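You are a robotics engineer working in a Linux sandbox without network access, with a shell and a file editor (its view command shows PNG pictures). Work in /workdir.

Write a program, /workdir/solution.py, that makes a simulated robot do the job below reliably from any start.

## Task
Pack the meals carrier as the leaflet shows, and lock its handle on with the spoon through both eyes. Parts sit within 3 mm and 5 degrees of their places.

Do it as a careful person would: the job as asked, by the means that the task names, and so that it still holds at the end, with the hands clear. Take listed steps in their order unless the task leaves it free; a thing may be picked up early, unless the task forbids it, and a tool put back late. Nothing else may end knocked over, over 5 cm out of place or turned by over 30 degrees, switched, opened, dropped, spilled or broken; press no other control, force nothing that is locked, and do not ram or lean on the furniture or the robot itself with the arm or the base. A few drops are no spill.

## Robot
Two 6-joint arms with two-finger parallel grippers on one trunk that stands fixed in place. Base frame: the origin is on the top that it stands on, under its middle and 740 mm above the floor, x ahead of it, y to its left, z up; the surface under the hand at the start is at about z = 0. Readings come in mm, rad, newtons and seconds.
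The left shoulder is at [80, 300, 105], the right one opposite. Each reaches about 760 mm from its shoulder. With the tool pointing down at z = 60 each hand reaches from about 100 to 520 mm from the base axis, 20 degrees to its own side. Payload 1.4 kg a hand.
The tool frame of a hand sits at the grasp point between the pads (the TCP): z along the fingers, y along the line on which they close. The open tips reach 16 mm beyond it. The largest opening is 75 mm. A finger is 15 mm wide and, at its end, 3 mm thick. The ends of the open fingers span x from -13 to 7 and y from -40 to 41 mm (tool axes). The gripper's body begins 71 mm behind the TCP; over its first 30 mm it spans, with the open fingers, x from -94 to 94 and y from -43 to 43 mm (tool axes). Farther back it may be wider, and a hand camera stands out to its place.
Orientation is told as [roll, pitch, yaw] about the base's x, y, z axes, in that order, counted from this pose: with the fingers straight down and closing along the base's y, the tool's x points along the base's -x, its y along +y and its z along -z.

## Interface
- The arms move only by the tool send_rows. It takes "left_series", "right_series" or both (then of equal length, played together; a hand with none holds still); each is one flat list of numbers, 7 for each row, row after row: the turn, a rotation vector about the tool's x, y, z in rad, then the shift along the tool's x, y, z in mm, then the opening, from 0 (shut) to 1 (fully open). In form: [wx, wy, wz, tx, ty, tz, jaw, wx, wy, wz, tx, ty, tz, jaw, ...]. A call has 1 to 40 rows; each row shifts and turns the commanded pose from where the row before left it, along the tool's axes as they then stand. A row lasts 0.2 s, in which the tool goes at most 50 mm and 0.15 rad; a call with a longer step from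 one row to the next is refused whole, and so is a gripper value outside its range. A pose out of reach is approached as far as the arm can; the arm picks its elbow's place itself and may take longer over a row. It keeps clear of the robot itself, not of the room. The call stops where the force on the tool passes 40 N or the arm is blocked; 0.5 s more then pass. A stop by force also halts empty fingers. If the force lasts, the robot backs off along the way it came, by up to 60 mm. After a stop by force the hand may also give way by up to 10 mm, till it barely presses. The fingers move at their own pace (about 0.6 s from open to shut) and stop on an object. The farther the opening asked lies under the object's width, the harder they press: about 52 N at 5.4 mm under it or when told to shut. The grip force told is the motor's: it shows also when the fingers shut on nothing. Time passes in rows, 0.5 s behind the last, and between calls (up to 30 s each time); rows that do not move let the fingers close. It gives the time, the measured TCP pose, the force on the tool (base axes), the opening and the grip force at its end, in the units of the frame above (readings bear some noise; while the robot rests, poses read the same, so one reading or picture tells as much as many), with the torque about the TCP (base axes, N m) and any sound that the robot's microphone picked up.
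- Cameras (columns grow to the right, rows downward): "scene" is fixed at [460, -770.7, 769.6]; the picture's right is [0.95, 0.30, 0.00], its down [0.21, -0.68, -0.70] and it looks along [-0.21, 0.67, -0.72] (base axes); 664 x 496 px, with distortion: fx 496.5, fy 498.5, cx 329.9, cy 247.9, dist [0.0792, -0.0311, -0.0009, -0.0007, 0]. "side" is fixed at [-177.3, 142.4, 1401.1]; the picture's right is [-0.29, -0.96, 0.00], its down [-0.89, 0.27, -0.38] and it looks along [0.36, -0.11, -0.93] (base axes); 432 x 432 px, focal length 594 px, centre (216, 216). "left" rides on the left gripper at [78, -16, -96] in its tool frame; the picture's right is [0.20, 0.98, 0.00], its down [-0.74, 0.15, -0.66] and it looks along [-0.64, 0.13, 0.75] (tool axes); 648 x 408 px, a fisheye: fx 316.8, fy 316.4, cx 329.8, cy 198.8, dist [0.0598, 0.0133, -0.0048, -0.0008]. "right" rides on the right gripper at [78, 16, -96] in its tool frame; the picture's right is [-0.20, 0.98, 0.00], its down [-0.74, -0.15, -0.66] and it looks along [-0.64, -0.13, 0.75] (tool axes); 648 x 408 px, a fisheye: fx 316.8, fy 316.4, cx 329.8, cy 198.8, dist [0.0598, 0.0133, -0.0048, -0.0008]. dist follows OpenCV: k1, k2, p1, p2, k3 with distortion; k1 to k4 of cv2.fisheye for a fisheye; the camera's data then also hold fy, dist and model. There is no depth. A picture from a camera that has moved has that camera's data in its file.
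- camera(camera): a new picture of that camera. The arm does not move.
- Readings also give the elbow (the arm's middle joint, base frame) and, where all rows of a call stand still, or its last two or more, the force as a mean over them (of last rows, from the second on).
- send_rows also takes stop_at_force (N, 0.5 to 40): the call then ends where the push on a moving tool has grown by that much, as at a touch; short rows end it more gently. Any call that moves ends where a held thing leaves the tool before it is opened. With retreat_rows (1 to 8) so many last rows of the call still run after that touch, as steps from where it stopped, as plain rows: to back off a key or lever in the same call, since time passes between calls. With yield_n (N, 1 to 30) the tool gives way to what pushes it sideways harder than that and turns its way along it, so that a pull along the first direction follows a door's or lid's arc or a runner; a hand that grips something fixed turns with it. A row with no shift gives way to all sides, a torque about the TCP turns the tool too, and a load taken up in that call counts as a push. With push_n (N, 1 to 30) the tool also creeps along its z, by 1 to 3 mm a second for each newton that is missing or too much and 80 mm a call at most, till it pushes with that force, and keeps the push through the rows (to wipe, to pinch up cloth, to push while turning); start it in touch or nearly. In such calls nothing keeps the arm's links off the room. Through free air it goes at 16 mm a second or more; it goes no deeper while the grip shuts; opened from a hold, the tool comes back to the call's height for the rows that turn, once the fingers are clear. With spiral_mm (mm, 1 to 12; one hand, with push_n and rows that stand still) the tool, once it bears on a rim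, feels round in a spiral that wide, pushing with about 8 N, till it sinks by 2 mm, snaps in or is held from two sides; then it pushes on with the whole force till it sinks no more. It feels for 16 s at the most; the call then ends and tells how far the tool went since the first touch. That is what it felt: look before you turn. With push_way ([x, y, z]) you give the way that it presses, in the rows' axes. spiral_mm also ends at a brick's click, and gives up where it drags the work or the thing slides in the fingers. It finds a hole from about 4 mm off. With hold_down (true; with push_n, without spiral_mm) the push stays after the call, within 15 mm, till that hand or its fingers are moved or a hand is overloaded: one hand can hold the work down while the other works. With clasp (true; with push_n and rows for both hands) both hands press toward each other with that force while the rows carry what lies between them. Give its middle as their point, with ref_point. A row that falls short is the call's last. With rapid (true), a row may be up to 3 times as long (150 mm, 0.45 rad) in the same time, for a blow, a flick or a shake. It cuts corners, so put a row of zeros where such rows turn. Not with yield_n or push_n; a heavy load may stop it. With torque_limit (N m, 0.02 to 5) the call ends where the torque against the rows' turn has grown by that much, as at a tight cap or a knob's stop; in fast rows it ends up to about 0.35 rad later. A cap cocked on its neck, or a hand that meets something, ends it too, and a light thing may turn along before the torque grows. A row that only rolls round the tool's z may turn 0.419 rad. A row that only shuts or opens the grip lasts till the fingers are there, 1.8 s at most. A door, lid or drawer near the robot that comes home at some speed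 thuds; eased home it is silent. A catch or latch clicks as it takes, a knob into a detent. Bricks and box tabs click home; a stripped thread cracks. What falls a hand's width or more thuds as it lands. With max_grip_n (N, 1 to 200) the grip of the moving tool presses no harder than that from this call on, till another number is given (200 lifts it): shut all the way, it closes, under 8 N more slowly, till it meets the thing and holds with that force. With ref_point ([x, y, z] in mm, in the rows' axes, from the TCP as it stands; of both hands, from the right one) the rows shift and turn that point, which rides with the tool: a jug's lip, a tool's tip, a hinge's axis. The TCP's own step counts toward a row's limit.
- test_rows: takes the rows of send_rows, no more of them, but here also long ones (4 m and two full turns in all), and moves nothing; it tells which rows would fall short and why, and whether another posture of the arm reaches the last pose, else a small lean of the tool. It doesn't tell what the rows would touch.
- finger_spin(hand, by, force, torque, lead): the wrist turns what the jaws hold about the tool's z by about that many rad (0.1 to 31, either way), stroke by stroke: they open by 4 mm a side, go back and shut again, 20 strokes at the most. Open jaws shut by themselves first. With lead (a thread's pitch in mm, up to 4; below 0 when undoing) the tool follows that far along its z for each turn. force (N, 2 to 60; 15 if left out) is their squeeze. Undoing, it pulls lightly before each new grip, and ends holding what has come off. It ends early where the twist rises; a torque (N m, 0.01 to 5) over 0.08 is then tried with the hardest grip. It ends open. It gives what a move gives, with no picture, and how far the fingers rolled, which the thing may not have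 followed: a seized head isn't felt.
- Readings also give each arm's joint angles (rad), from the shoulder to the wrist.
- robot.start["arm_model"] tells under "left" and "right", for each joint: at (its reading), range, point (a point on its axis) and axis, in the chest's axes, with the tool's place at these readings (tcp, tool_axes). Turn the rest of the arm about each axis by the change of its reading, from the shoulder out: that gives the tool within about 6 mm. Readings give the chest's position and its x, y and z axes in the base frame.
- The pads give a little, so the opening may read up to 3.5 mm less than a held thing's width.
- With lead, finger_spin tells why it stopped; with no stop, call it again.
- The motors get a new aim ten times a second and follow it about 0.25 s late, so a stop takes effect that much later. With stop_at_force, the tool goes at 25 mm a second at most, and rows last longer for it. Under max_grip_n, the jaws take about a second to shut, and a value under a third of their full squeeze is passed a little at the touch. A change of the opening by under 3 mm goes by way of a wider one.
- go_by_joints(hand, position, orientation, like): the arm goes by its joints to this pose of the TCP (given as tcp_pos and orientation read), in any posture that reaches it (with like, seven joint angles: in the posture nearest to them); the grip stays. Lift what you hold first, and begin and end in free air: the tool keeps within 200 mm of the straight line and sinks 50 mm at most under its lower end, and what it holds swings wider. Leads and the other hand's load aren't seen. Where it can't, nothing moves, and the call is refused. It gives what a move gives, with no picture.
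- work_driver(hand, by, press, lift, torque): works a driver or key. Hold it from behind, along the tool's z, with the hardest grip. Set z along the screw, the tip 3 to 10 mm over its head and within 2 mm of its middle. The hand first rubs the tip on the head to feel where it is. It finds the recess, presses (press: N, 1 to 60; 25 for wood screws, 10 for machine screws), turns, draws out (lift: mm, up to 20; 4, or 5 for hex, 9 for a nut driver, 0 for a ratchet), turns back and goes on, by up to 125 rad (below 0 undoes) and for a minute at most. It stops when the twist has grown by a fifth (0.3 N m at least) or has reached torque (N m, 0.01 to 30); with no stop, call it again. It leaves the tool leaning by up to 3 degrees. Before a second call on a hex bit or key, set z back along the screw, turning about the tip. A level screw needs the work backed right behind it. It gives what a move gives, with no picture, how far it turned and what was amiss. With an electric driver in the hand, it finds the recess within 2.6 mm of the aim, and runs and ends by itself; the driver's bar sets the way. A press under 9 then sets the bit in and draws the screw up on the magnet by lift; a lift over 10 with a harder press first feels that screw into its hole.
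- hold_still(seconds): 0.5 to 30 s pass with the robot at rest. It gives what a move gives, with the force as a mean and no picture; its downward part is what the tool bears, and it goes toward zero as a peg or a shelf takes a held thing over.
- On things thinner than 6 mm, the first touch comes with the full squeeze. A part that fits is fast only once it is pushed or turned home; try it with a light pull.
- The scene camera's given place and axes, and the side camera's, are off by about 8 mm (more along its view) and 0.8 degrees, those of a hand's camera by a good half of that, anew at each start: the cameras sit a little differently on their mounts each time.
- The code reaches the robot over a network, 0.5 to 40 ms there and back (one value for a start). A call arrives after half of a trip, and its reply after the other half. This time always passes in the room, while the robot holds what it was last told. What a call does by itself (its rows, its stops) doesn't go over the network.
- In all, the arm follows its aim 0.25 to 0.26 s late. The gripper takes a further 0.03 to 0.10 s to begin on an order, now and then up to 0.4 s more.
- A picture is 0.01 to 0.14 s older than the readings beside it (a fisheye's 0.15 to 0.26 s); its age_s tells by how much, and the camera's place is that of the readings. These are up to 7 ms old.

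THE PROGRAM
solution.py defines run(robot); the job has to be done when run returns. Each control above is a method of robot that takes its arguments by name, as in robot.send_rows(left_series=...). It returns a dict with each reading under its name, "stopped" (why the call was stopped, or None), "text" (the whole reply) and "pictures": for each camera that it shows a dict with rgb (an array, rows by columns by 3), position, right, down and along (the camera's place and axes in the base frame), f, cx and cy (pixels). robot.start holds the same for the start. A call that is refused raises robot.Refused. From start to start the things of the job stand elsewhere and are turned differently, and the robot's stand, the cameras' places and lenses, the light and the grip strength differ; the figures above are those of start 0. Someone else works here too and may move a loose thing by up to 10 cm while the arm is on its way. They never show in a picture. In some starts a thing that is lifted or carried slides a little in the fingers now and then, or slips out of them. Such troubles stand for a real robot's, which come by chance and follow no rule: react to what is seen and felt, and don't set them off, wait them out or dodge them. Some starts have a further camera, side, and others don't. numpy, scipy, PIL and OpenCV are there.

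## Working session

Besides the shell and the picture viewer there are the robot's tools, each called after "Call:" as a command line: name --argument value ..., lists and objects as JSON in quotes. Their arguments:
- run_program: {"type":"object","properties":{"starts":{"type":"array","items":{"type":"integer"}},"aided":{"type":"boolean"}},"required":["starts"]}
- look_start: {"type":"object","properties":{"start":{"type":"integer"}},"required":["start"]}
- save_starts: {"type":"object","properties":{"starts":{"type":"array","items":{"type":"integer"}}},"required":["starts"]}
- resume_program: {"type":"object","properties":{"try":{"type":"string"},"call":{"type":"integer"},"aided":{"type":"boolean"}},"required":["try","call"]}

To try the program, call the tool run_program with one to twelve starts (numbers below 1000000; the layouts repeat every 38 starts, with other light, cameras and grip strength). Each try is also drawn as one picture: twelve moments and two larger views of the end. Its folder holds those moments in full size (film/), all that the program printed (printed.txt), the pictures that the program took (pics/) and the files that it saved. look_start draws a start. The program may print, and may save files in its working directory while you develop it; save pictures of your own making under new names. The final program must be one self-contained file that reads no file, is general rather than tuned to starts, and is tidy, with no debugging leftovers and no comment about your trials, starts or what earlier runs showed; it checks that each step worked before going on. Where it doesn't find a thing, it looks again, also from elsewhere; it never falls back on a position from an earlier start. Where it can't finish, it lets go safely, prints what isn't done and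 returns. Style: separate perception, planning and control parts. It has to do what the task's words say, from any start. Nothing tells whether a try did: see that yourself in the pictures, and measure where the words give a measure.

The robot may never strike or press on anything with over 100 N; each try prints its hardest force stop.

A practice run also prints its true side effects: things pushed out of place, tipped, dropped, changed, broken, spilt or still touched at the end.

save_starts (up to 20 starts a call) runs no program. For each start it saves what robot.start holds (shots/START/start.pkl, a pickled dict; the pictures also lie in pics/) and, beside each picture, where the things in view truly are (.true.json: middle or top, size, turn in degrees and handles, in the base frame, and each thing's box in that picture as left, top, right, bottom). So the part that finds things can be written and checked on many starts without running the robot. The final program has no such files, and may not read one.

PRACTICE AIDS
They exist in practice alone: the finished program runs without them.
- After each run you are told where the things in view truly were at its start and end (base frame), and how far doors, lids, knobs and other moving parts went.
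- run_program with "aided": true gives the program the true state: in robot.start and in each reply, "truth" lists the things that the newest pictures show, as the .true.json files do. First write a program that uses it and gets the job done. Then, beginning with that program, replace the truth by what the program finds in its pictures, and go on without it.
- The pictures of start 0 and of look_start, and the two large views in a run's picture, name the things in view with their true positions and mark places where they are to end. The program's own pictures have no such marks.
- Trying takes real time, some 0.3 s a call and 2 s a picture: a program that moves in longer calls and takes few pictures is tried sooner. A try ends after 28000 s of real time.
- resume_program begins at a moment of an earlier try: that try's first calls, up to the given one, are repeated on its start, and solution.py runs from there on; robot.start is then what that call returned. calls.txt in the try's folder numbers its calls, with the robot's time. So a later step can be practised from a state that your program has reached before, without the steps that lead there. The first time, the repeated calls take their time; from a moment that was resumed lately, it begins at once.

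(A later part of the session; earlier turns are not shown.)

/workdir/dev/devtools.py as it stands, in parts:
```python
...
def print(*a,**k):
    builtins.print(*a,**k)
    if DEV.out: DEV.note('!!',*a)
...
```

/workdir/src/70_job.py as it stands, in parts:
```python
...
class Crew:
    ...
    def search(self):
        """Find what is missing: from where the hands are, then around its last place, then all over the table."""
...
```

Call:
run_program --starts '[39,40,41,42,43,44,45,46,47,48,49,50]' --aided true

```text
start 39: the program ran to its end; ended at 841 s after 538 calls; force stops 0; side effects: none; picture: runs/019_start39/film.png
truly, at the start (base frame, mm): carrier frame middle [180.0, 26.0, 110.0], turned 91.0 degrees; boiled rice tin middle [215.0, 178.0, 24.0], turned 148.0 degrees; dal tin middle [283.0, -133.0, 24.0], turned 118.0 degrees; chicken curry tin middle [337.0, 398.0, 24.0], turned 114.0 degrees; empty tin middle [293.0, -356.0, 24.0], turned 169.0 degrees; pickle cup middle [352.0, 61.0, 14.0], turned 14.0 degrees; carrier lid middle [532.0, 424.0, 12.0], turned -85.0 degrees; carrier handle middle [396.0, 232.0, 30.0], turned -94.0 degrees; locking spoon middle [453.0, -152.0, 24.0], turned -99.0 degrees; spoon rest middle [454.0, -150.0, 12.0], turned -99.0 degrees; leaflet middle [631.0, 61.0, 133.0], turned -87.0 degrees; dough roll middle [170.0, -640.0, 37.0], turned -90.0 degrees; steel saucer middle [170.0, -640.0, 6.0], turned -90.0 degrees
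truly, at the end (base frame, mm): carrier frame middle [381.0, 42.0, 110.0], turned 38.0 degrees; boiled rice tin middle [382.0, 43.0, 29.0], turned 148.0 degrees; dal tin middle [381.0, 43.0, 71.0], turned 138.0 degrees; chicken curry tin middle [382.0, 42.0, 113.0], turned 91.0 degrees; empty tin middle [382.0, 41.0, 155.0], turned -141.0 degrees; pickle cup middle [382.0, 40.0, 150.0], turned 72.0 degrees; carrier lid middle [382.0, 40.0, 185.0], turned -148.0 degrees; carrier handle middle [396.0, 232.0, 30.0], turned -94.0 degrees; locking spoon middle [453.0, -152.0, 24.0], turned -99.0 degrees; spoon rest middle [454.0, -150.0, 12.0], turned -99.0 degrees
Setback: the handle does not show where it should be
Setback: the handle does not show where it should be
Setback: the handle does not show where it should be
Setback: the handle does not show where it should be
Setback: the handle does not show where it should be
Setback: the handle does not show where it should be
Setback: the handle does not show where it should be
Setback: the handle does not show where it should be
Setback: the handle does not show where it should be
Setback: the handle does not show where it should be
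Not packed: handle, spoon
END t=841 real 2751 cpu 268 pics 125 calls 538

start 40: the program did not end by itself; ended at 103 s after 29 calls; force stops 0; side effects: none; picture: runs/019_start40/film.png
truly, at the start (base frame, mm): carrier frame middle [273.0, 127.0, 110.0], turned -177.0 degrees; boiled rice tin middle [289.0, 277.0, 24.0], turned -86.0 degrees; dal tin middle [132.0, -43.0, 24.0], turned -157.0 degrees; chicken curry tin middle [418.0, 299.0, 24.0], turned 6.0 degrees; empty tin middle [293.0, -207.0, 24.0], turned -86.0 degrees; pickle cup middle [301.0, -69.0, 14.0], turned -142.0 degrees; carrier lid middle [352.0, 544.0, 12.0], turned 22.0 degrees; carrier handle middle [441.0, 145.0, 30.0], turned -74.0 degrees; locking spoon middle [434.0, -180.0, 24.0], turned -96.0 degrees; spoon rest middle [435.0, -178.0, 12.0], turned -96.0 degrees; leaflet middle [650.0, 38.0, 133.0], turned -88.0 degrees
truly, at the end (base frame, mm): carrier frame middle [273.0, 127.0, 110.0], turned -177.0 degrees; boiled rice tin middle [289.0, 277.0, 24.0], turned -86.0 degrees; dal tin middle [132.0, -43.0, 24.0], turned -157.0 degrees; chicken curry tin middle [418.0, 299.0, 24.0], turned 6.0 degrees; empty tin middle [293.0, -207.0, 24.0], turned -86.0 degrees; pickle cup middle [301.0, -69.0, 14.0], turned -142.0 degrees; carrier lid middle [352.0, 544.0, 12.0], turned 22.0 degrees; carrier handle middle [441.0, 145.0, 30.0], turned -74.0 degrees; locking spoon middle [434.0, -180.0, 24.0], turned -96.0 degrees; leaflet middle [650.0, 38.0, 133.0], turned -88.0 degrees

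start 41: the program ran to its end; ended at 1008 s after 649 calls; force stops 0; side effects: none; picture: runs/019_start41/film.png
truly, at the start (base frame, mm): carrier frame middle [270.0, -27.0, 110.0], turned -178.0 degrees; boiled rice tin middle [195.0, 126.0, 24.0], turned 44.0 degrees; dal tin middle [293.0, -238.0, 24.0], turned 141.0 degrees; chicken curry tin middle [306.0, 336.0, 24.0], turned -160.0 degrees; empty tin middle [274.0, -451.0, 24.0], turned 27.0 degrees; pickle cup middle [422.0, 75.0, 14.0], turned 61.0 degrees; carrier lid middle [569.0, 246.0, 12.0], turned -53.0 degrees; carrier handle middle [326.0, 129.0, 30.0], turned -93.0 degrees; locking spoon middle [455.0, -272.0, 24.0], turned -98.0 degrees; spoon rest middle [455.0, -271.0, 12.0], turned -98.0 degrees; leaflet middle [630.0, -95.0, 133.0], turned -99.0 degrees
truly, at the end (base frame, mm): carrier frame middle [402.0, -71.0, 110.0], turned -140.0 degrees; boiled rice tin middle [403.0, -70.0, 29.0], turned 4.0 degrees; dal tin middle [402.0, -71.0, 71.0], turned 141.0 degrees; chicken curry tin middle [403.0, -71.0, 113.0], turned -151.0 degrees; empty tin middle [403.0, -72.0, 155.0], turned 96.0 degrees; pickle cup middle [403.0, -71.0, 149.0], turned 72.0 degrees; carrier lid middle [402.0, -72.0, 185.0], turned -93.0 degrees; carrier handle middle [403.0, -70.0, 227.0], turned -141.0 degrees; locking spoon middle [388.0, -82.0, 201.0], turned -140.0 degrees; spoon rest middle [455.0, -271.0, 12.0], turned -98.0 degrees; leaflet middle [630.0, -95.0, 133.0], turned -99.0 degrees
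Setback: the cup does not show where it should be
The carrier is packed and locked.
END t=1008 real 3055 cpu 287 pics 147 calls 649

start 42: the program ran to its end; ended at 1109 s after 728 calls; force stops 0; side effects: none; picture: runs/019_start42/film.png
truly, at the start (base frame, mm): carrier frame middle [209.0, 116.0, 110.0], turned 106.0 degrees; boiled rice tin middle [345.0, 310.0, 24.0], turned 58.0 degrees; dal tin middle [180.0, -63.0, 24.0], turned -83.0 degrees; chicken curry tin middle [258.0, 516.0, 24.0], turned 35.0 degrees; empty tin middle [250.0, -232.0, 24.0], turned -94.0 degrees; pickle cup middle [381.0, -313.0, 14.0], turned -89.0 degrees; carrier lid middle [560.0, 346.0, 12.0], turned 125.0 degrees; carrier handle middle [425.0, 115.0, 30.0], turned 135.0 degrees; locking spoon middle [436.0, -107.0, 24.0], turned -127.0 degrees; spoon rest middle [437.0, -105.0, 12.0], turned -127.0 degrees; leaflet middle [642.0, 5.0, 133.0], turned -88.0 degrees
truly, at the end (base frame, mm): carrier frame middle [232.0, 115.0, 110.0], turned 73.0 degrees; boiled rice tin middle [232.0, 117.0, 29.0], turned -45.0 degrees; dal tin middle [232.0, 117.0, 71.0], turned -76.0 degrees; chicken curry tin middle [233.0, 116.0, 113.0], turned -81.0 degrees; empty tin middle [233.0, 116.0, 155.0], turned -58.0 degrees; pickle cup middle [233.0, 116.0, 149.0], turned -26.0 degrees; carrier lid middle [233.0, 114.0, 185.0], turned 98.0 degrees; carrier handle middle [233.0, 115.0, 227.0], turned 73.0 degrees; locking spoon middle [226.0, 98.0, 201.0], turned -106.0 degrees; spoon rest middle [437.0, -105.0, 12.0], turned -127.0 degrees
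Setback: the dal tin does not sit right
The carrier is packed and locked.
END t=1109 real 3199 cpu 297 pics 160 calls 728

start 43: the program ran to its end; ended at 1326 s after 846 calls; force stops 0; side effects: none; picture: runs/019_start43/film.png
truly, at the start (base frame, mm): carrier frame middle [282.0, -6.0, 110.0], turned 107.0 degrees; boiled rice tin middle [294.0, 200.0, 24.0], turned 59.0 degrees; dal tin middle [133.0, -82.0, 24.0], turned 180.0 degrees; chicken curry tin middle [341.0, 361.0, 24.0], turned 152.0 degrees; empty tin middle [207.0, -445.0, 24.0], turned 157.0 degrees; pickle cup middle [328.0, -189.0, 14.0], turned 90.0 degrees; carrier lid middle [544.0, 354.0, 12.0], turned 41.0 degrees; carrier handle middle [431.0, 129.0, 30.0], turned -94.0 degrees; locking spoon middle [381.0, -324.0, 24.0], turned -122.0 degrees; spoon rest middle [382.0, -323.0, 12.0], turned -122.0 degrees; leaflet middle [635.0, -11.0, 133.0], turned -96.0 degrees
truly, at the end (base frame, mm): carrier frame middle [312.0, 43.0, 110.0], turned 45.0 degrees; boiled rice tin middle [311.0, 45.0, 29.0], turned 69.0 degrees; dal tin middle [311.0, 44.0, 71.0], turned 136.0 degrees; chicken curry tin middle [311.0, 44.0, 113.0], turned 145.0 degrees; empty tin middle [312.0, 43.0, 155.0], turned -132.0 degrees; pickle cup middle [313.0, 44.0, 149.0], turned 125.0 degrees; carrier lid middle [313.0, 43.0, 185.0], turned -14.0 degrees; carrier handle middle [313.0, 44.0, 227.0], turned -134.0 degrees; locking spoon middle [300.0, 30.0, 201.0], turned -134.0 degrees; spoon rest middle [382.0, -323.0, 12.0], turned -122.0 degrees
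Setback: the rice tin does not show where it should be
Setback: the dal tin does not sit right
Setback: the dal tin does not sit right
Setback: the spoon does not sit right
The carrier is packed and locked.
END t=1326 real 3749 cpu 338 pics 192 calls 846

start 44: the program ran to its end; ended at 1298 s after 888 calls; force stops 0; side effects: none; picture: runs/019_start44/film.png
truly, at the start (base frame, mm): carrier frame middle [281.0, 85.0, 110.0], turned -106.0 degrees; boiled rice tin middle [250.0, 287.0, 24.0], turned 31.0 degrees; dal tin middle [309.0, -114.0, 24.0], turned -84.0 degrees; chicken curry tin middle [313.0, 464.0, 24.0], turned -58.0 degrees; empty tin middle [164.0, -129.0, 24.0], turned -86.0 degrees; pickle cup middle [558.0, -233.0, 14.0], turned 118.0 degrees; carrier lid middle [530.0, 460.0, 12.0], turned 93.0 degrees; carrier handle middle [443.0, 48.0, 30.0], turned -90.0 degrees; locking spoon middle [443.0, -221.0, 24.0], turned -86.0 degrees; spoon rest middle [443.0, -219.0, 12.0], turned -86.0 degrees; leaflet middle [649.0, 143.0, 133.0], turned -95.0 degrees; dough roll middle [170.0, -640.0, 37.0], turned -90.0 degrees; steel saucer middle [170.0, -640.0, 6.0], turned -90.0 degrees
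truly, at the end (base frame, mm): carrier frame middle [283.0, 87.0, 110.0], turned -105.0 degrees; boiled rice tin middle [284.0, 85.0, 29.0], turned -34.0 degrees; dal tin middle [284.0, 86.0, 71.0], turned -40.0 degrees; chicken curry tin middle [285.0, 85.0, 113.0], turned -151.0 degrees; empty tin middle [284.0, 86.0, 155.0], turned -70.0 degrees; carrier lid middle [285.0, 86.0, 185.0], turned 59.0 degrees; carrier handle middle [283.0, 88.0, 227.0], turned -105.0 degrees; locking spoon middle [277.0, 68.0, 201.0], turned -105.0 degrees; spoon rest middle [443.0, -219.0, 12.0], turned -86.0 degrees; leaflet middle [649.0, 143.0, 133.0], turned -95.0 degrees
Setback: the curry tin does not sit right
Setback: the right hand does not come into line
Setback: the right hand does not come into line
Setback: the spoon does not sit right
Setback: the spoon does not sit right
The carrier is packed and locked.
END t=1298 real 3776 cpu 290 pics 212 calls 888

start 45: the program ran to its end; ended at 935 s after 584 calls; force stops 0; side effects: none; picture: runs/019_start45/film.png
truly, at the start (base frame, mm): carrier frame middle [172.0, -141.0, 110.0], turned 85.0 degrees; boiled rice tin middle [161.0, 18.0, 24.0], turned -161.0 degrees; dal tin middle [307.0, -302.0, 24.0], turned 16.0 degrees; chicken curry tin middle [176.0, 197.0, 24.0], turned -22.0 degrees; empty tin middle [251.0, -529.0, 24.0], turned 93.0 degrees; pickle cup middle [505.0, -379.0, 14.0], turned 63.0 degrees; carrier lid middle [366.0, 224.0, 12.0], turned 111.0 degrees; carrier handle middle [428.0, -43.0, 30.0], turned 153.0 degrees; locking spoon middle [423.0, -408.0, 24.0], turned -101.0 degrees; spoon rest middle [423.0, -406.0, 12.0], turned -101.0 degrees; leaflet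 middle [652.0, -89.0, 133.0], turned -92.0 degrees
truly, at the end (base frame, mm): carrier frame middle [300.0, 81.0, 110.0], turned 64.0 degrees; boiled rice tin middle [300.0, 81.0, 29.0], turned -127.0 degrees; dal tin middle [300.0, 81.0, 71.0], turned 89.0 degrees; chicken curry tin middle [300.0, 81.0, 113.0], turned -90.0 degrees; empty tin middle [301.0, 81.0, 155.0], turned -142.0 degrees; pickle cup middle [300.0, 81.0, 149.0], turned 126.0 degrees; carrier lid middle [300.0, 81.0, 185.0], turned 95.0 degrees; carrier handle middle [428.0, -43.0, 30.0], turned 153.0 degrees; locking spoon middle [423.0, -408.0, 24.0], turned -101.0 degrees; spoon rest middle [423.0, -406.0, 12.0], turned -101.0 degrees
Setback: something is in the way of the right hand
Setback: no free path for the right arm
Setback: no free path for the right arm
Setback: no free path for the right arm
Setback: the handle does not show where it should be
Setback: the handle does not show where it should be
Setback: the handle does not show where it should be
Setback: the handle does not show where it should be
Setback: the handle does not show where it should be
Setback: the handle does not show where it should be
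Setback: the handle does not show where it should be
Setback: the handle does not show where it should be
Setback: the handle does not show where it should be
Setback: the handle does not show where it should be
Not packed: handle, spoon
END t=935 real 3020 cpu 323 pics 135 calls 584

start 46: the program ran to its end; ended at 2005 s after 1432 calls; force stops 0; side effects: none; picture: runs/019_start46/film.png
truly, at the start (base frame, mm): carrier frame middle [233.0, -101.0, 110.0], turned 34.0 degrees; boiled rice tin middle [304.0, 51.0, 24.0], turned 178.0 degrees; dal tin middle [245.0, -307.0, 24.0], turned -167.0 degrees; chicken curry tin middle [162.0, 96.0, 24.0], turned 155.0 degrees; empty tin middle [274.0, -493.0, 24.0], turned 16.0 degrees; pickle cup middle [403.0, -72.0, 14.0], turned -41.0 degrees; carrier lid middle [420.0, 239.0, 12.0], turned -30.0 degrees; carrier handle middle [428.0, 69.0, 30.0], turned -95.0 degrees; locking spoon middle [404.0, -346.0, 24.0], turned -102.0 degrees; spoon rest middle [404.0, -344.0, 12.0], turned -102.0 degrees; leaflet middle [603.0, -195.0, 133.0], turned -86.0 degrees
truly, at the end (base frame, mm): carrier frame middle [280.0, 214.0, 110.0], turned 57.0 degrees; boiled rice tin middle [279.0, 214.0, 29.0], turned -95.0 degrees; dal tin middle [280.0, 213.0, 71.0], turned -118.0 degrees; chicken curry tin middle [279.0, 214.0, 113.0], turned 176.0 degrees; empty tin middle [279.0, 215.0, 155.0], turned 144.0 degrees; pickle cup middle [281.0, 214.0, 149.0], turned -22.0 degrees; carrier lid middle [280.0, 215.0, 185.0], turned -3.0 degrees; carrier handle middle [282.0, 215.0, 227.0], turned -123.0 degrees; locking spoon middle [415.0, -347.0, 24.0], turned -109.0 degrees; spoon rest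 middle [405.0, -344.0, 12.0], turned -102.0 degrees; leaflet middle [603.0, -195.0, 133.0], turned -86.0 degrees
Setback: the curry tin does not sit right
Setback: the cup does not show where it should be
Setback: the right hand does not come into line
Setback: something is in the way of the right hand
Setback: something is in the way of the right hand
Setback: the right hand does not come into line
Setback: the spoon does not show where it should be
Setback: the right hand does not come into line
Setback: something is in the way of the right hand
Setback: the right hand does not come into line
Setback: something is in the way of the right hand
Setback: the right hand does not come into line
Not packed: spoon
END t=2005 real 5391 cpu 401 pics 339 calls 1432

start 47: the program ran to its end; ended at 1176 s after 786 calls; force stops 0; side effects: none; picture: runs/019_start47/film.png
truly, at the start (base frame, mm): carrier frame middle [284.0, 179.0, 110.0], turned -2.0 degrees; boiled rice tin middle [203.0, 340.0, 24.0], turned -107.0 degrees; dal tin middle [205.0, 20.0, 24.0], turned -166.0 degrees; chicken curry tin middle [242.0, 501.0, 24.0], turned -169.0 degrees; empty tin middle [173.0, -139.0, 24.0], turned 115.0 degrees; pickle cup middle [395.0, 34.0, 14.0], turned 179.0 degrees; carrier lid middle [433.0, 579.0, 12.0], turned 61.0 degrees; carrier handle middle [379.0, 364.0, 30.0], turned -79.0 degrees; locking spoon middle [418.0, -119.0, 24.0], turned -112.0 degrees; spoon rest middle [419.0, -117.0, 12.0], turned -112.0 degrees; leaflet middle [611.0, 150.0, 133.0], turned -94.0 degrees; dough roll middle [170.0, -540.0, 37.0], turned -90.0 degrees; steel saucer middle [170.0, -540.0, 6.0], turned -90.0 degrees
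truly, at the end (base frame, mm): carrier frame middle [355.0, 171.0, 110.0], turned 49.0 degrees; boiled rice tin middle [356.0, 171.0, 29.0], turned -78.0 degrees; dal tin middle [357.0, 170.0, 71.0], turned -109.0 degrees; chicken curry tin middle [357.0, 170.0, 113.0], turned 149.0 degrees; empty tin middle [357.0, 171.0, 155.0], turned -178.0 degrees; pickle cup middle [357.0, 170.0, 149.0], turned 139.0 degrees; carrier lid middle [356.0, 171.0, 185.0], turned -19.0 degrees; carrier handle middle [356.0, 170.0, 227.0], turned -131.0 degrees; locking spoon middle [343.0, 157.0, 201.0], turned -131.0 degrees; spoon rest middle [419.0, -117.0, 12.0], turned -112.0 degrees; dough roll middle [170.0, -540.0, 37.0], turned -90.0 degrees; leaflet middle [611.0, 150.0, 133.0], turned -94.0 degrees; steel saucer middle [170.0, -540.0, 6.0], turned -90.0 degrees
Setback: something is in the way of the right hand
Setback: the cup does not show where it should be
Setback: the spoon has not gone home
The carrier is packed and locked.
END t=1176 real 3467 cpu 307 pics 174 calls 786

start 48: the program ran to its end; ended at 857 s after 496 calls; force stops 0; side effects: none; picture: runs/019_start48/film.png
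truly, at the start (base frame, mm): carrier frame middle [384.0, -160.0, 110.0], turned 22.0 degrees; boiled rice tin middle [163.0, 65.0, 24.0], turned 61.0 degrees; dal tin middle [214.0, -354.0, 24.0], turned 124.0 degrees; chicken curry tin middle [193.0, 271.0, 24.0], turned 136.0 degrees; empty tin middle [357.0, -551.0, 24.0], turned -6.0 degrees; pickle cup middle [250.0, -91.0, 14.0], turned 34.0 degrees; carrier lid middle [433.0, 187.0, 12.0], turned 37.0 degrees; carrier handle middle [443.0, 12.0, 30.0], turned -91.0 degrees; locking spoon middle [348.0, -355.0, 24.0], turned -87.0 degrees; spoon rest middle [348.0, -353.0, 12.0], turned -87.0 degrees; leaflet middle [608.0, -124.0, 133.0], turned -90.0 degrees
truly, at the end (base frame, mm): carrier frame middle [299.0, 120.0, 110.0], turned 66.0 degrees; boiled rice tin middle [300.0, 121.0, 29.0], turned 9.0 degrees; dal tin middle [300.0, 121.0, 71.0], turned -169.0 degrees; chicken curry tin middle [300.0, 120.0, 113.0], turned 164.0 degrees; empty tin middle [300.0, 121.0, 155.0], turned 132.0 degrees; pickle cup middle [250.0, -91.0, 14.0], turned 34.0 degrees; carrier lid middle [433.0, 187.0, 12.0], turned 37.0 degrees; carrier handle middle [443.0, 12.0, 30.0], turned -91.0 degrees; locking spoon middle [348.0, -355.0, 24.0], turned -87.0 degrees; spoon rest middle [348.0, -353.0, 12.0], turned -87.0 degrees; leaflet middle [608.0, -124.0, 133.0], turned -90.0 degrees
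Setback: something is in the way of the right hand
Setback: the dal tin does not sit right
Setback: no hand can bring the cup to its place
Setback: no hand can bring the cup to its place
Setback: no hand can bring the cup to its place
Setback: no hand can bring the cup to its place
Setback: no hand can bring the cup to its place
Setback: no hand can bring the cup to its place
Setback: no hand can bring the cup to its place
Setback: no hand can bring the cup to its place
Setback: no hand can bring the cup to its place
Setback: no hand can bring the cup to its place
Not packed: cup, lid, handle, spoon
END t=857 real 2815 cpu 341 pics 106 calls 496

start 49: the program did not end by itself; ended at 90 s after 28 calls; force stops 0; side effects: none; picture: runs/019_start49/film.png
truly, at the start (base frame, mm): carrier frame middle [184.0, -12.0, 110.0], turned -139.0 degrees; boiled rice tin middle [160.0, 158.0, 24.0], turned -24.0 degrees; dal tin middle [354.0, -59.0, 24.0], turned -173.0 degrees; chicken curry tin middle [280.0, 339.0, 24.0], turned 107.0 degrees; empty tin middle [329.0, -329.0, 24.0], turned 107.0 degrees; pickle cup middle [304.0, 151.0, 14.0], turned -19.0 degrees; carrier lid middle [429.0, 385.0, 12.0], turned 15.0 degrees; carrier handle middle [450.0, 135.0, 30.0], turned -103.0 degrees; locking spoon middle [492.0, -263.0, 24.0], turned -85.0 degrees; spoon rest middle [492.0, -261.0, 12.0], turned -85.0 degrees; leaflet middle [652.0, 31.0, 133.0], turned -86.0 degrees
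truly, at the end (base frame, mm): carrier frame middle [184.0, -12.0, 110.0], turned -139.0 degrees; boiled rice tin middle [160.0, 158.0, 24.0], turned -24.0 degrees; dal tin middle [354.0, -59.0, 24.0], turned -173.0 degrees; chicken curry tin middle [280.0, 339.0, 24.0], turned 107.0 degrees; empty tin middle [329.0, -329.0, 24.0], turned 107.0 degrees; pickle cup middle [304.0, 151.0, 14.0], turned -19.0 degrees; carrier lid middle [429.0, 385.0, 12.0], turned 15.0 degrees; carrier handle middle [450.0, 135.0, 30.0], turned -103.0 degrees; locking spoon middle [492.0, -263.0, 24.0], turned -85.0 degrees; leaflet middle [652.0, 31.0, 133.0], turned -86.0 degrees

start 50: the program ran to its end; ended at 1133 s after 718 calls; force stops 0; side effects: carrier spoon is still touched; picture: runs/019_start50/film.png
truly, at the start (base frame, mm): carrier frame middle [271.0, -154.0, 110.0], turned 160.0 degrees; boiled rice tin middle [133.0, 44.0, 24.0], turned 95.0 degrees; dal tin middle [198.0, -382.0, 24.0], turned -167.0 degrees; chicken curry tin middle [167.0, 187.0, 24.0], turned -18.0 degrees; empty tin middle [287.0, -558.0, 24.0], turned -174.0 degrees; pickle cup middle [310.0, -304.0, 14.0], turned 64.0 degrees; carrier lid middle [463.0, 223.0, 12.0], turned 86.0 degrees; carrier handle middle [351.0, 70.0, 30.0], turned 42.0 degrees; locking spoon middle [409.0, -387.0, 24.0], turned -81.0 degrees; spoon rest middle [409.0, -385.0, 12.0], turned -81.0 degrees; leaflet middle [617.0, -194.0, 133.0], turned -95.0 degrees
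truly, at the end (base frame, mm): carrier frame middle [437.0, -47.0, 110.0], turned -130.0 degrees; boiled rice tin middle [438.0, -48.0, 29.0], turned -47.0 degrees; dal tin middle [437.0, -48.0, 71.0], turned -47.0 degrees; chicken curry tin middle [437.0, -47.0, 113.0], turned -128.0 degrees; empty tin middle [437.0, -47.0, 155.0], turned -95.0 degrees; pickle cup middle [439.0, -47.0, 149.0], turned 124.0 degrees; carrier lid middle [436.0, -47.0, 185.0], turned 56.0 degrees; carrier handle middle [437.0, -47.0, 227.0], turned 49.0 degrees; locking spoon middle [325.0, -193.0, 204.0], turned -132.0 degrees; spoon rest middle [409.0, -385.0, 12.0], turned -81.0 degrees; leaflet middle [617.0, -194.0, 133.0], turned -95.0 degrees
REPLY t=542.7 None {'right hand out of reach, approached as far as the arm can': "row 1 (row 1: the arm would meet the robot's body; short by 7.0 mm and 0.0 rad)"}
Setback: the right arm stopped: right hand out of reach, approached as far as the arm can
Setback: the curry tin has moved
Setback: the spoon does not show where it should be
Setback: the spoon does not show where it should be
Setback: the right hand does not come into line
Setback: there is no way for the spoon as it is held
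Setback: there is no place to put the spoon down
Setback: there is no place to put the spoon down
Setback: there is no place to put the spoon down
Setback: there is no place to put the spoon down
Setback: there is no place to put the spoon down
Setback: there is no place to put the spoon down
Not packed: spoon
END t=1133 real 3425 cpu 387 pics 165 calls 718
```

```bash
cd /workdir; free -m; cat /sys/fs/cgroup/memory.max /sys/fs/cgroup/memory.peak /sys/fs/cgroup/memory.events 2>/dev/null; nproc; for s in 40 49; do ls runs/019_start$s | tr '\n' ' '; echo; tail -n 3 runs/019_start$s/trace.txt; tail -n 3 runs/019_start$s/calls.txt; cat runs/019_start$s/printed.txt; done; df -h /workdir | tail -1; du -sh runs
```

```text
               total        used        free      shared  buff/cache   available
Mem:            3984         363        3230          13         626        3621
Swap:              0           0           0
2
calls.txt ck0.pkl film film.png pics printed.txt s000.pkl s001.pkl s002.pkl s003.pkl s004.pkl s005.pkl s006.pkl s007.pkl s008.pkl s009.pkl s010.pkl s011.pkl solution.py trace.txt 
   0 == ck0 call 0
27 97.1 s camera
28 103.4 s send_rows
29 103.5 s camera
calls.txt ck0.pkl film film.png pics printed.txt s000.pkl s001.pkl s002.pkl s003.pkl s004.pkl s005.pkl s006.pkl s007.pkl s008.pkl s009.pkl s010.pkl s011.pkl solution.py trace.txt 
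   0 == ck0 call 0
26 82.7 s camera
27 89.7 s send_rows
28 89.7 s camera
/dev/vda        252G  3.9G   78G   5% /
2.2G	runs
```

```bash
cd /workdir
tr() { awk -v a=$2 -v b=$3 '$1>=a && $1<=b' runs/019_start$1/trace.txt | cut -c1-130; }; tr 39 780 850 | grep -v "step " | head -20; echo; tr 45 880 940 | grep -v "step " | head -12; echo; grep -n -B6 -A3 "in the way" runs/019_start45/trace.txt runs/019_start47/trace.txt runs/019_start48/trace.txt -h | cut -c1-130
```

```text
 784    #105 l lid       n77 sup 0.96 z0.1 d 0.1/0.0 [0.4 0.9 239.1 | -0.4 0.1 y-99.7] 
 784    #106 r lid       n46 sup 0.90 z1.0 d 1.4/0.3 [0.4 0.9 239.0 | -0.4 0.1 y-99.7] 
 784    #105 l frame     n85 sup 0.85 z0.8 d 0.9/0.1 W[381.1 41.8 -0.0 | -0.0 -0.1 y38.1] 
 784    #106 r frame     n198 sup 0.87 z1.0 d 0.7/0.1 W[381.3 41.6 -0.0 | 0.1 -0.0 y38.2] 
 784    #105 l empty tin n63 sup 0.93 z0.9 d 0.4/0.0 [0.1 -0.8 131.5 | 0.0 0.2 y10.0] 
 784    #106 r empty tin n126 sup 0.75 z1.0 d 0.2/0.1 [0.1 -1.0 131.4 | 0.0 0.1 y10.0] 
 791    #107 l lid       n79 sup 0.86 z0.4 d 0.2/0.1 [0.2 -0.3 222.4 | 0.2 -0.2 y-100.0] 
 791    #108 r lid       n77 sup 0.73 z0.9 d 0.6/0.1 [0.1 -0.3 222.4 | 0.2 -0.2 y-100.0] 
 791    #107 l frame     n76 sup 0.83 z1.1 d 0.5/0.2 W[381.7 41.7 -0.0 | 0.1 0.0 y38.2] 
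 791    #108 r frame     n179 sup 0.85 z1.1 d 0.5/0.1 W[381.6 41.7 0.0 | 0.0 0.0 y38.2] 
 791    #107 l empty tin n59 sup 0.91 z1.1 d 0.3/0.1 [0.2 -0.9 131.4 | 0.1 0.1 y10.0] 
 791    #108 r empty tin n128 sup 0.77 z0.9 d 0.2/0.1 [-0.1 -0.8 131.4 | 0.0 0.1 y10.0] 
 791   gate [-0.7  0.1 -1.5] 5
 800    #109 l lid       n77 sup 0.96 z0.2 d 0.1/0.0 [-0.5 -0.9 180.2 | -0.0 0.1 y-100.0] 
 800    #110 r lid       n60 sup 0.88 z1.2 d 1.2/0.1 [-0.4 -1.0 180.2 | -0.0 0.1 y-100.0] 
 800    #109 l frame     n128 sup 0.84 z0.8 d 0.7/0.1 W[381.7 41.5 -0.0 | -0.0 -0.1 y38.1] 
 800    #110 r frame     n172 sup 0.87 z0.7 d 0.2/0.1 W[381.6 41.6 0.0 | -0.0 0.0 y38.1] 
 800    #109 l empty tin n53 sup 0.93 z0.8 d 0.2/0.0 [-0.0 -0.8 131.4 | 0.0 0.1 y10.1] 
 800    #110 r empty tin n54 sup 0.76 z0.3 d 0.0/0.0 [0.1 -0.8 131.4 | 0.0 0.1 y10.0] 
 800   gate [-0.2 -0.3  0.1] 1

 884    #117 l lid       n77 sup 0.91 z0.2 d 0.1/0.0 [0.4 -2.1 224.5 | -0.0 0.2 y-80.1] 
 884    #118 r lid       n75 sup 0.81 z0.5 d 0.4/0.1 [0.3 -2.1 224.5 | -0.0 0.2 y-80.1] 
 884    #117 l frame     n75 sup 0.89 z0.5 d 0.3/0.1 W[299.1 80.1 -0.1 | -0.0 -0.0 y63.7] 
 884    #118 r frame     n136 sup 0.82 z0.5 d 0.1/0.1 W[299.1 80.2 -0.0 | -0.1 0.0 y63.6] 
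 884    #117 l empty tin n51 sup 0.92 z0.9 d 0.2/0.1 [1.1 -1.0 131.3 | 0.0 0.0 y59.6] 
 884    #118 r empty tin n131 sup 0.78 z0.7 d 0.2/0.0 [1.1 -0.9 131.4 | -0.0 0.0 y59.7] 
 884   gate [-0.5 -1.5  0.6] 5
 892    #119 l lid       n77 sup 0.91 z0.3 d 0.1/0.1 [-0.3 -0.4 180.3 | 0.2 -0.0 y-80.1] 
 892    #120 r lid       n66 sup 0.86 z0.4 d 0.2/0.1 [-0.3 -0.4 180.3 | 0.1 -0.1 y-80.1] 
 892    #119 l frame     n124 sup 0.88 z0.7 d 0.6/0.1 W[299.3 80.0 -0.1 | -0.0 -0.0 y63.7] 
 892    #120 r frame     n150 sup 0.83 z1.0 d 0.3/0.1 W[299.3 80.1 -0.0 | -0.1 0.0 y63.6] 
 892    #119 l empty tin n46 sup 0.93 z1.1 d 0.2/0.1 [1.1 -0.9 131.4 | -0.1 -0.0 y59.7] 

211- 304    #31 r rice tin  n110 sup 0.74 z0.3 d 0.2/0.1 [1.4 0.6 13.1 | -0.4 0.1 y-29.8] 
212- 304    #32 l rice tin  n140 sup 0.82 z0.9 d 1.1/0.2 [1.4 0.5 12.9 | -0.4 0.1 y-29.8] 
213- 304    #31 r frame     n67 sup 0.94 z1.7 d 0.7/0.2 W[299.2 80.2 0.1 | -0.0 -0.1 y63.7] 
214- 304    #32 l frame     n170 sup 0.87 z0.4 d 0.1/0.0 W[299.2 80.2 0.0 | 0.0 0.0 y63.7] 
215- 304   gate [ 1.   0.6 -0.4] 6
216- 306       step r 14 P [-0.  0.  1.] miss [-0.1  1.5  4.4] turn 9 trim [-0. -0.  0.]
217: 306 !! Setback: something is in the way of the right hand
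218- 306 == ck2 call 134
219- 309       step r 14 S [0. 0. 1.] miss [ 0.5 -1.1  1.8] turn 3 trim [-0. -0.  0.]
220- 310       step r 14 S [0. 0. 1.] miss [ 0.1 -0.3  1.7] turn 1 trim [-0. -0.  0.]
--
101- 113       step r 14 S [-0.  0. -1.] miss [ 0.6 -0.8 -1.5] turn 3 trim [-0.  0. -0.]
102- 114       step r 7 S [-0. -0. -1.] miss [-0.9  0.4 -2.1] turn 2 trim [-0.  0. -0.]
103- 115       step r 7 S [-0. -0. -1.] miss [ 1.3 -1.1 -0.4] turn 3 trim [0. 0. 0.]
104- 115    #13 r frame     n128 sup 0.80 z1.2 d 1.7/0.2 W[282.5 179.2 0.1 | 0.1 -0.0 y178.3] 
105- 115   gate [ 1.5 -1.5 -1.2] 5
106- 118       step r 14 P [ 0. -0.  1.] miss [-1.1  0.2  4.3] turn 8 trim [-0. -0.  0.]
107: 118 !! Setback: something is in the way of the right hand
108- 118 == ck1 call 41
109- 120       step r 14 S [0. 0. 1.] miss [-0.9 -0.5  0.1] turn 4 trim [-0. -0.  0.]
110- 121       step r 14 S [0. 0. 1.] miss [0.2 0.6 0.3] turn 5 trim [-0. -0.  0.]
--
224- 299    #31 r rice tin  n107 sup 0.81 z0.5 d 0.3/0.1 [0.4 0.9 12.4 | -0.2 0.1 y-119.9] 
225- 299    #32 l rice tin  n76 sup 0.89 z0.6 d 0.7/0.2 [0.4 1.0 12.3 | -0.1 0.0 y-119.9] 
226- 299    #31 r frame     n77 sup 0.87 z0.7 d 0.3/0.1 W[299.0 120.2 0.1 | -0.1 -0.0 y66.0] 
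227- 299    #32 l frame     n136 sup 0.90 z0.8 d 0.2/0.1 W[299.1 120.2 0.0 | -0.0 0.1 y66.0] 
228- 299   gate [ 0.6  0.9 -0.6] 4
229- 301       step r 14 P [0. 0. 1.] miss [0.5 0.9 4.7] turn 5 trim [-0.  0. -0.]
230: 301 !! Setback: something is in the way of the right hand
231- 301 == ck2 call 136
232- 304       step r 14 S [-0. -0.  1.] miss [ 0.4 -0.   2.7] turn 1 trim [-0.  0. -0.]
233- 305       step r 14 S [-0. -0.  1.] miss [-0.3 -0.9  2.1] turn 2 trim [-0.  0. -0.]
```

```bash
cd /workdir && dmesg 2>/dev/null | grep -i "killed proc" | tail -3 | cut -c1-160; cat > dev/tr <<'E'
#!/bin/bash
# tr run start from to [level 0: events, 1: +fits, 2: +steps]
f=/workdir/runs/$(printf %03d $1)_start$2/trace.txt
case ${5:-0} in 0) p='step \|   #\|guess';; 1) p='step \|guess';; *) p='^$';; esac
awk -v a=${3:-0} -v b=${4:-99999} '$1>=a && $1<=b' $f | grep -v "$p" | sed 's/ trim .*//; s/  */ /g' | cut -c1-${W:-120}
E
chmod +x dev/tr; dev/tr 19 39 815 830 1 | head; dev/tr 19 45 905 925 1 | head; dev/tr 19 45 306 420 | head -20
```

```text
 816 SEATED lid 0.42 [-0.3 -1.2 173.4 | 0.0 0.1 y-100.1] true [ -0.4 -2.2 185. ] 0 [381.0, 42.0, 110.0] 38.0
 816 == ck8 call 524
 816 ERRAND handle seat
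 823 !! Setback: the handle does not show where it should be
 823 == ck9 call 527
 823 ERRAND handle seat
 823 !! Setback: the handle does not show where it should be
 823 == ck10 call 528
 823 ERRAND handle seat
 823 !! Setback: the handle does not show where it should be
 906 #123 l lid n94 sup 0.86 z0.4 d 0.7/0.6 [0.3 -0.5 173.3 | 0.2 -0.2 y-80.1] 
 906 #124 r lid n99 sup 0.72 z1.6 d 1.4/0.2 [0.2 -0.3 173.3 | 0.2 -0.1 y-79.9] 
 906 #123 l frame n106 sup 0.87 z0.9 d 0.3/0.3 W[299.3 80.2 -0.1 | 0.0 0.0 y63.7] 
 906 #124 r frame n177 sup 0.77 z0.9 d 0.2/0.2 W[299.2 80.1 -0.0 | -0.1 0.1 y63.6] 
 909 SEATED lid 0.38 [0.2 -0.4 173.4 | 0.1 -0.1 y-79.9] true [ 0. 0. 185.] 0 [300.0, 81.0, 110.0] 64.0
 909 == ck12 call 570
 909 ERRAND handle seat
 919 !! Setback: the handle does not show where it should be
 919 == ck13 call 573
 919 ERRAND handle seat
 306 !! Setback: something is in the way of the right hand
 306 == ck2 call 134
 320 ERRAND rice tin seat
 320 cost 0.6
 347 gate [-0.4 -1.7 -1.4] 3
 360 gate [-1.1 1. 0.9] 4
 366 gate [ 0.6 -1.3 -0. ] 4
 370 gate [-1. -0.4 0.7] 3
 374 held [0.1 -0.6 4.9 | 0.2 0.2 y-30.1]
 396 SEATED rice tin 0.20 [0.3 -0.5 5.4 | 0.1 0.2 y-30.3] true [ 0. 0. 29.] 0 [300.0, 81.0, 110.0] 64.0
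 396 == ck3 call 204
 396 ERRAND dal tin seat
 415 gate [-0.3 -0.7 0.1] 3
 418 right grip 3.4
```

```bash
cd /workdir && for s in 39 41 42 43 44 45 46 47 48 50; do grep -h SEATED runs/019_start$s/trace.txt | sed 's/  */ /g; s/SEATED //; s/ tin//; s/\] 0 \[.*/]/' | awk -v s=$s '$3>0.6{print s, $0}'; done | cut -c1-120
```

```text
39  570 curry 0.61 [0.4 -0.5 89.2 | 0.1 -0.0 y-60.1] true [ 0.8 -0.6 113. ]
39  664 empty 0.71 [0.2 -0.8 131.4 | 0.1 0.2 y10.0] true [ 0.2 -1.4 155. ]
41  605 empty 0.67 [-1.1 -1.4 131.3 | 0.4 0.1 y29.7] true [ -0.1 1.4 155. ]
42  419 dal 1.71 [0.3 -0.5 47.2 | 0.2 -0.1 y-60.0] true [ 0.3 -1. 71. ]
42  442 dal 1.57 [0.7 -0.6 47.1 | 0.1 0.1 y-60.0] true [ 0.3 -1. 71. ]
42  581 dal 0.70 [2.1 0.0 47.2 | 0.1 -0.0 y-69.9] true [ 1.9 0.6 71. ]
43  540 dal 1.76 [0.0 1.0 47.2 | 0.1 -0.1 y-89.8] true [ 0. 1.4 71. ]
43  560 dal 1.77 [0.1 1.0 47.0 | -0.0 -0.1 y-89.8] true [ 0. 1.4 71. ]
43  662 dal 1.14 [1.5 3.1 47.3 | -0.0 -0.0 y-90.1] true [ 1.4 2.8 71. ]
43  683 dal 1.15 [1.7 3.0 47.1 | 0.0 0.0 y-90.1] true [ 1.4 2.8 71. ]
43 1304 spoon 2.08 [-19.3 -3.3 178.3 | 2.8 4.6 y179.8] true [-17.7 -0.7 201. ]
44  457 curry 0.84 [-1.2 -2.2 89.1 | 0.0 -0.0 y-170.0] true [ 0.4 2.2 113. ]
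44  478 curry 0.74 [-0.9 -2.0 89.2 | -0.1 0.0 y-170.0] true [ 0.4 2.2 113. ]
44  575 empty 0.63 [-1.1 -1.5 131.0 | 0.0 0.1 y-60.1] true [ 0.7 1.2 155. ]
44  740 lid 0.62 [-0.7 -1.7 173.4 | 0.1 -0.0 y-109.9] true [ 0.4 2.2 185. ]
44 1142 spoon 6.89 [0.3 -7.4 185.3 | -2.2 -8.0 y177.2] true [ 18.9 -1.1 201. ]
44 1162 spoon 3.10 [-18.3 4.5 179.2 | 0.5 -7.9 y-179.8] true [ 18.9 -1.1 201. ]
44 1276 spoon 1.21 [-20.3 3.2 181.0 | 1.4 -0.6 y179.9] true [ 19.9 -0.9 201. ]
44 1294 spoon 0.66 [-20.1 1.7 179.1 | 0.0 -1.2 y-179.8] true [ 19.9 -0.9 201. ]
46  440 dal 0.62 [-0.4 1.8 47.2 | 0.1 -0.2 y-9.6] true [-0.2 2.2 71. ]
46  535 curry 1.36 [-0.2 1.4 89.0 | -0.1 0.3 y-39.3] true [ 0.3 1.4 113. ]
46  557 curry 1.28 [-1.1 1.1 90.2 | 0.6 -0.4 y-39.3] true [ 0.3 1.4 113. ]
47  531 dal 0.74 [-1.0 2.0 47.1 | 0.0 -0.0 y-170.3] true [ 1.3 -1.5 71. ]
47  613 curry 0.65 [-0.5 1.9 89.3 | -0.1 0.1 y89.7] true [ 0.5 -2.2 113. ]
47  706 empty 0.64 [-0.7 1.8 131.1 | -0.0 -0.2 y-159.9] true [ 1.3 -1.5 155. ]
47  830 cup 0.81 [-0.7 2.3 136.6 | -0.1 0.2 y90.1] true [ 1.2 -2.9 150. ]
47 1167 spoon 0.67 [17.0 -0.2 177.7 | -0.4 1.3 y0.4] true [-18.4 -0.1 201. ]
48  482 dal 0.84 [2.3 -1.1 47.2 | 0.1 0.1 y-0.1] true [ 2.6 -1. 71. ]
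48  503 dal 0.90 [2.5 -0.9 47.1 | -0.0 -0.0 y-0.1] true [ 2.6 -1. 71. ]
50  806 cup 0.79 [-0.9 1.5 136.3 | 0.1 -0.1 y-169.8] true [ -0.6 0.8 150. ]
```

```bash
cd /workdir && dev/tr 19 42 392 420 2 | grep -v "frame" | head -40; echo; dev/tr 19 48 455 483 2 | grep -v frame | head -24
```

```text
 392 step r 7 P [-0.9 0.3 0. ] miss [ 0.2 0.3 -0.6] turn 4
 393 step r 14 S [ 0. -0. -1.] miss [-0.2 0.4 -1.8] turn 3
 394 step r 7 S [-0. -0. -1.] miss [-0.3 -0.2 -1.5] turn 6
 396 step r 7 S [-0. -0. -1.] miss [ 1.1 0.3 -0.1] turn 3
 396 #45 r dal tin n85 sup 0.78 z0.4 d 0.2/0.1 [-0.2 0.2 54.4 | -0.0 0.0 y-60.0] 
 396 #46 l dal tin n141 sup 0.75 z1.5 d 1.6/0.1 [-0.3 -0.0 54.3 | -0.1 -0.0 y-60.0] 
 396 #45 r rice tin n27 sup 0.87 z1.2 d 0.4/0.0 [1.0 0.3 5.6 | 0.1 -0.1 y-179.7] 
 396 #46 l rice tin n69 sup 0.81 z0.5 d 0.1/0.0 [1.0 0.3 5.4 | 0.1 -0.1 y-179.7] 
 396 gate [-0.9 -0.1 -0.7] 2
 398 step r 7 P [-0.1 0.1 -1. ] miss [-0.8 0.2 -1.5] turn 5
 400 step r 7 P [-0.1 0.1 -1. ] miss [-1.3 0.1 -2.8] turn 6
 400 #47 r dal tin n82 sup 0.76 z0.6 d 0.3/0.2 [0.3 -1.0 48.2 | -0.2 0.1 y-59.9] 
 400 #48 l dal tin n142 sup 0.75 z0.9 d 0.5/0.1 [0.3 -0.8 48.1 | -0.2 0.2 y-59.9] 
 400 #48 l rice tin n42 sup 0.75 z0.9 d 0.2/0.1 [1.0 0.5 5.4 | 0.0 -0.1 y-179.7] 
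 400 held [0.3 -0.5 48.3 | -0.2 0.1 y-59.8]
 404 step r 7 S [ 0. -0. 1.] miss [-0.2 -0.5 -1.8] turn 3
 406 step r 7 S [ 0. -0. 1.] miss [-1.4 0.8 0.5] turn 6
 407 step r 7 S [ 0. -0. 1.] miss [0.7 0.9 1.7] turn 3
 408 step r 14 S [0. 0. 1.] miss [-0.3 0.5 -0.8] turn 5
 409 step r 14 S [0. 0. 1.] miss [ 0.8 0.2 -0. ] turn 2
 409 #49 r dal tin n97 sup 0.74 z0.4 d 1.0/0.2 [0.2 -0.5 47.4 | 0.2 0.1 y-60.0] 
 409 #50 l dal tin n147 sup 0.72 z1.2 d 0.3/0.2 [0.1 -0.5 47.3 | 0.1 -0.1 y-60.0] 
 409 #50 l rice tin n38 sup 0.85 z2.1 d 7.4/4.0 [5.4 -1.0 -0.4 | -3.4 -2.2 y-179.8] DIST1.0
 411 step r 14 S [ 1. -0.3 0. ] miss [-0.7 0.5 -1.4] turn 3
 412 step r 14 S [ 1. -0.3 0. ] miss [-0.2 -0.1 -0.1] turn 3
 414 step r 14 S [ 1. -0.3 0. ] miss [ 0.4 0.2 -0.2] turn 9
 415 step r 14 S [ 1. -0.3 0. ] miss [-0.2 -0.5 0.1] turn 7
 416 step r 14 S [ 1. -0.3 0. ] miss [ 0.2 -0.4 0.5] turn 5
 417 step r 14 S [ 1. -0.3 0. ] miss [-0.7 -0.4 -0.8] turn 3
 419 step r 14 S [ 1. -0.3 0. ] miss [-0.3 0.5 -0.7] turn 8
 419 SEATED dal tin 1.71 [0.3 -0.5 47.2 | 0.2 -0.1 y-60.0] true [ 0.3 -1. 71. ] 0 [231.0, 113.0, 110.0] 73.0
 419 !! Setback: the dal tin does not sit right
 419 == ck3 call 222

 456 step r 14 P [-0. 0. 1.] miss [-0.4 0.7 0.4] turn 4
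 457 step r 7 S [ 0. -0. -1.] miss [0.3 0.4 1.3] turn 2
 459 step r 7 S [ 0. -0. -1.] miss [-0.7 -0.1 -0.5] turn 3
 459 #54 r dal tin n96 sup 0.77 z0.2 d 0.1/0.0 [0.7 -0.5 55.6 | -0.0 -0.0 y-0.1] 
 459 #55 l dal tin n138 sup 0.79 z0.9 d 0.6/0.1 [0.7 -0.5 55.6 | 0.0 0.0 y-0.1] 
 459 #55 l rice tin n72 sup 0.70 z0.3 d 0.1/0.0 [1.2 -0.7 5.3 | 0.1 -0.0 y-120.1] 
 459 gate [0.1 0.1 0.6] 0
 461 step r 7 P [ 0.1 0. -1. ] miss [-0.1 -1.1 -0.9] turn 1
 462 step r 7 P [ 0.1 0. -1. ] miss [-0.2 -1.7 -2.2] turn 3
 462 #56 r dal tin n95 sup 0.73 z1.9 d 1.0/0.4 [2.1 -0.9 47.7 | -0.1 0.1 y0.3] 
 462 #57 l dal tin n137 sup 0.77 z1.6 d 1.0/0.2 [2.3 -0.9 47.5 | -0.2 0.1 y0.3] 
 462 #57 l rice tin n40 sup 0.83 z1.4 d 0.2/0.2 [1.0 -0.7 5.3 | -0.1 -0.0 y-120.1] 
 462 held [2.2 -1.3 47.4 | -0.1 0.2 y0.0]
 468 step r 7 S [-0. 0. 1.] miss [-1.2 -0.8 -0.5] turn 6
 469 step r 7 S [-0. 0. 1.] miss [ 0.7 -0.7 1.4] turn 8
 470 step r 7 S [-0. 0. 1.] miss [-0. -0.2 1.7] turn 5
 471 step r 14 S [-0. 0. 1.] miss [ 0.7 -0.6 0.7] turn 5
 472 step r 14 S [-0. 0. 1.] miss [0.2 1.1 0.1] turn 4
 472 #58 r dal tin n124 sup 0.86 z0.2 d 0.3/0.5 [2.1 -1.5 47.2 | 0.2 0.1 y0.1] 
 472 #59 l dal tin n146 sup 0.79 z1.4 d 1.1/0.1 [2.2 -1.4 47.1 | 0.1 0.1 y-0.0] 
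 472 #59 l rice tin n38 sup 0.79 z1.4 d 0.2/0.2 [1.0 -0.6 5.3 | -0.1 0.1 y-120.1] 
 475 step r 14 S [ 0.9 -0.4 0. ] miss [-0.3 -0.4 -3.5] turn 7
 476 step r 14 S [ 0.9 -0.4 0. ] miss [-0.9 0.5 0.6] turn 2
 477 step r 14 S [ 0.9 -0.4 0. ] miss [ 0.5 0.5 -0.9] turn 5
```

```bash
cd /workdir && cat > dev/seatstat.py <<'E'
import re,glob,sys,numpy as np
np.set_printoptions(precision=1,suppress=True)
R={}
for f in sorted(glob.glob('/workdir/runs/%03d_*/trace.txt'%int(sys.argv[1]))):
    last={};g=None
    for l in open(f):
        m=re.search(r'#\d+ . (\w+).*? n\d+ .*\d \[([^|]*)\|',l)
        if m: last[m[1]]=np.array(m[2].split(),float)
        if ' gate ' in l: g=dict(last)
        m=re.search(r'held \[([^|]*)\|',l)
        if m: h=np.array(m[1].split(),float)
        m=re.search(r'SEATED (\w+).*?\[([^|]*)\|',l)
        if m and g: R.setdefault('tin' if m[1] in 'rice dal curry empty' else m[1],[]).append((g[m[1]][:2],h[:2],np.array(m[2].split(),float)[:2]));g=None
for k,v in R.items():
    v=np.array(v);n=lambda x:np.percentile(np.linalg.norm(x,axis=1),[50,90,100])
    print(k,len(v),'gate',n(v[:,0]),'gate->held',n(v[:,1]-v[:,0]),'held->end',n(v[:,2]-v[:,1]),'held',n(v[:,1]),'end',n(v[:,2]))
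E
python dev/seatstat.py 19
```

```text
tin 45 gate [0.9 1.9 3.3] gate->held [1.2 1.8 2.5] held->end [0.3 0.9 2.1] held [1.2 2.  3.6] end [1.4 2.  3.4]
cup 9 gate [0.8 1.4 1.6] gate->held [1.1 2.3 2.8] held->end [0.5 0.9 0.9] held [1.2 1.8 2.6] end [1.4 1.9 2.4]
lid 9 gate [0.9 1.4 1.6] gate->held [0.8 1.3 1.4] held->end [0.2 0.5 0.7] held [1.4 1.6 1.9] end [1.3 1.6 1.8]
handle 7 gate [0.4 0.8 0.9] gate->held [1.  1.6 1.9] held->end [0.6 0.7 0.7] held [1.2 1.5 1.6] end [1.  1.4 1.5]
spoon 6 gate [51.4 51.7 51.7] gate->held [32.3 33.2 33.5] held->end [ 2.2 12.1 21.4] held [19.  19.8 20.2] end [18.7 20.1 20.6]
```

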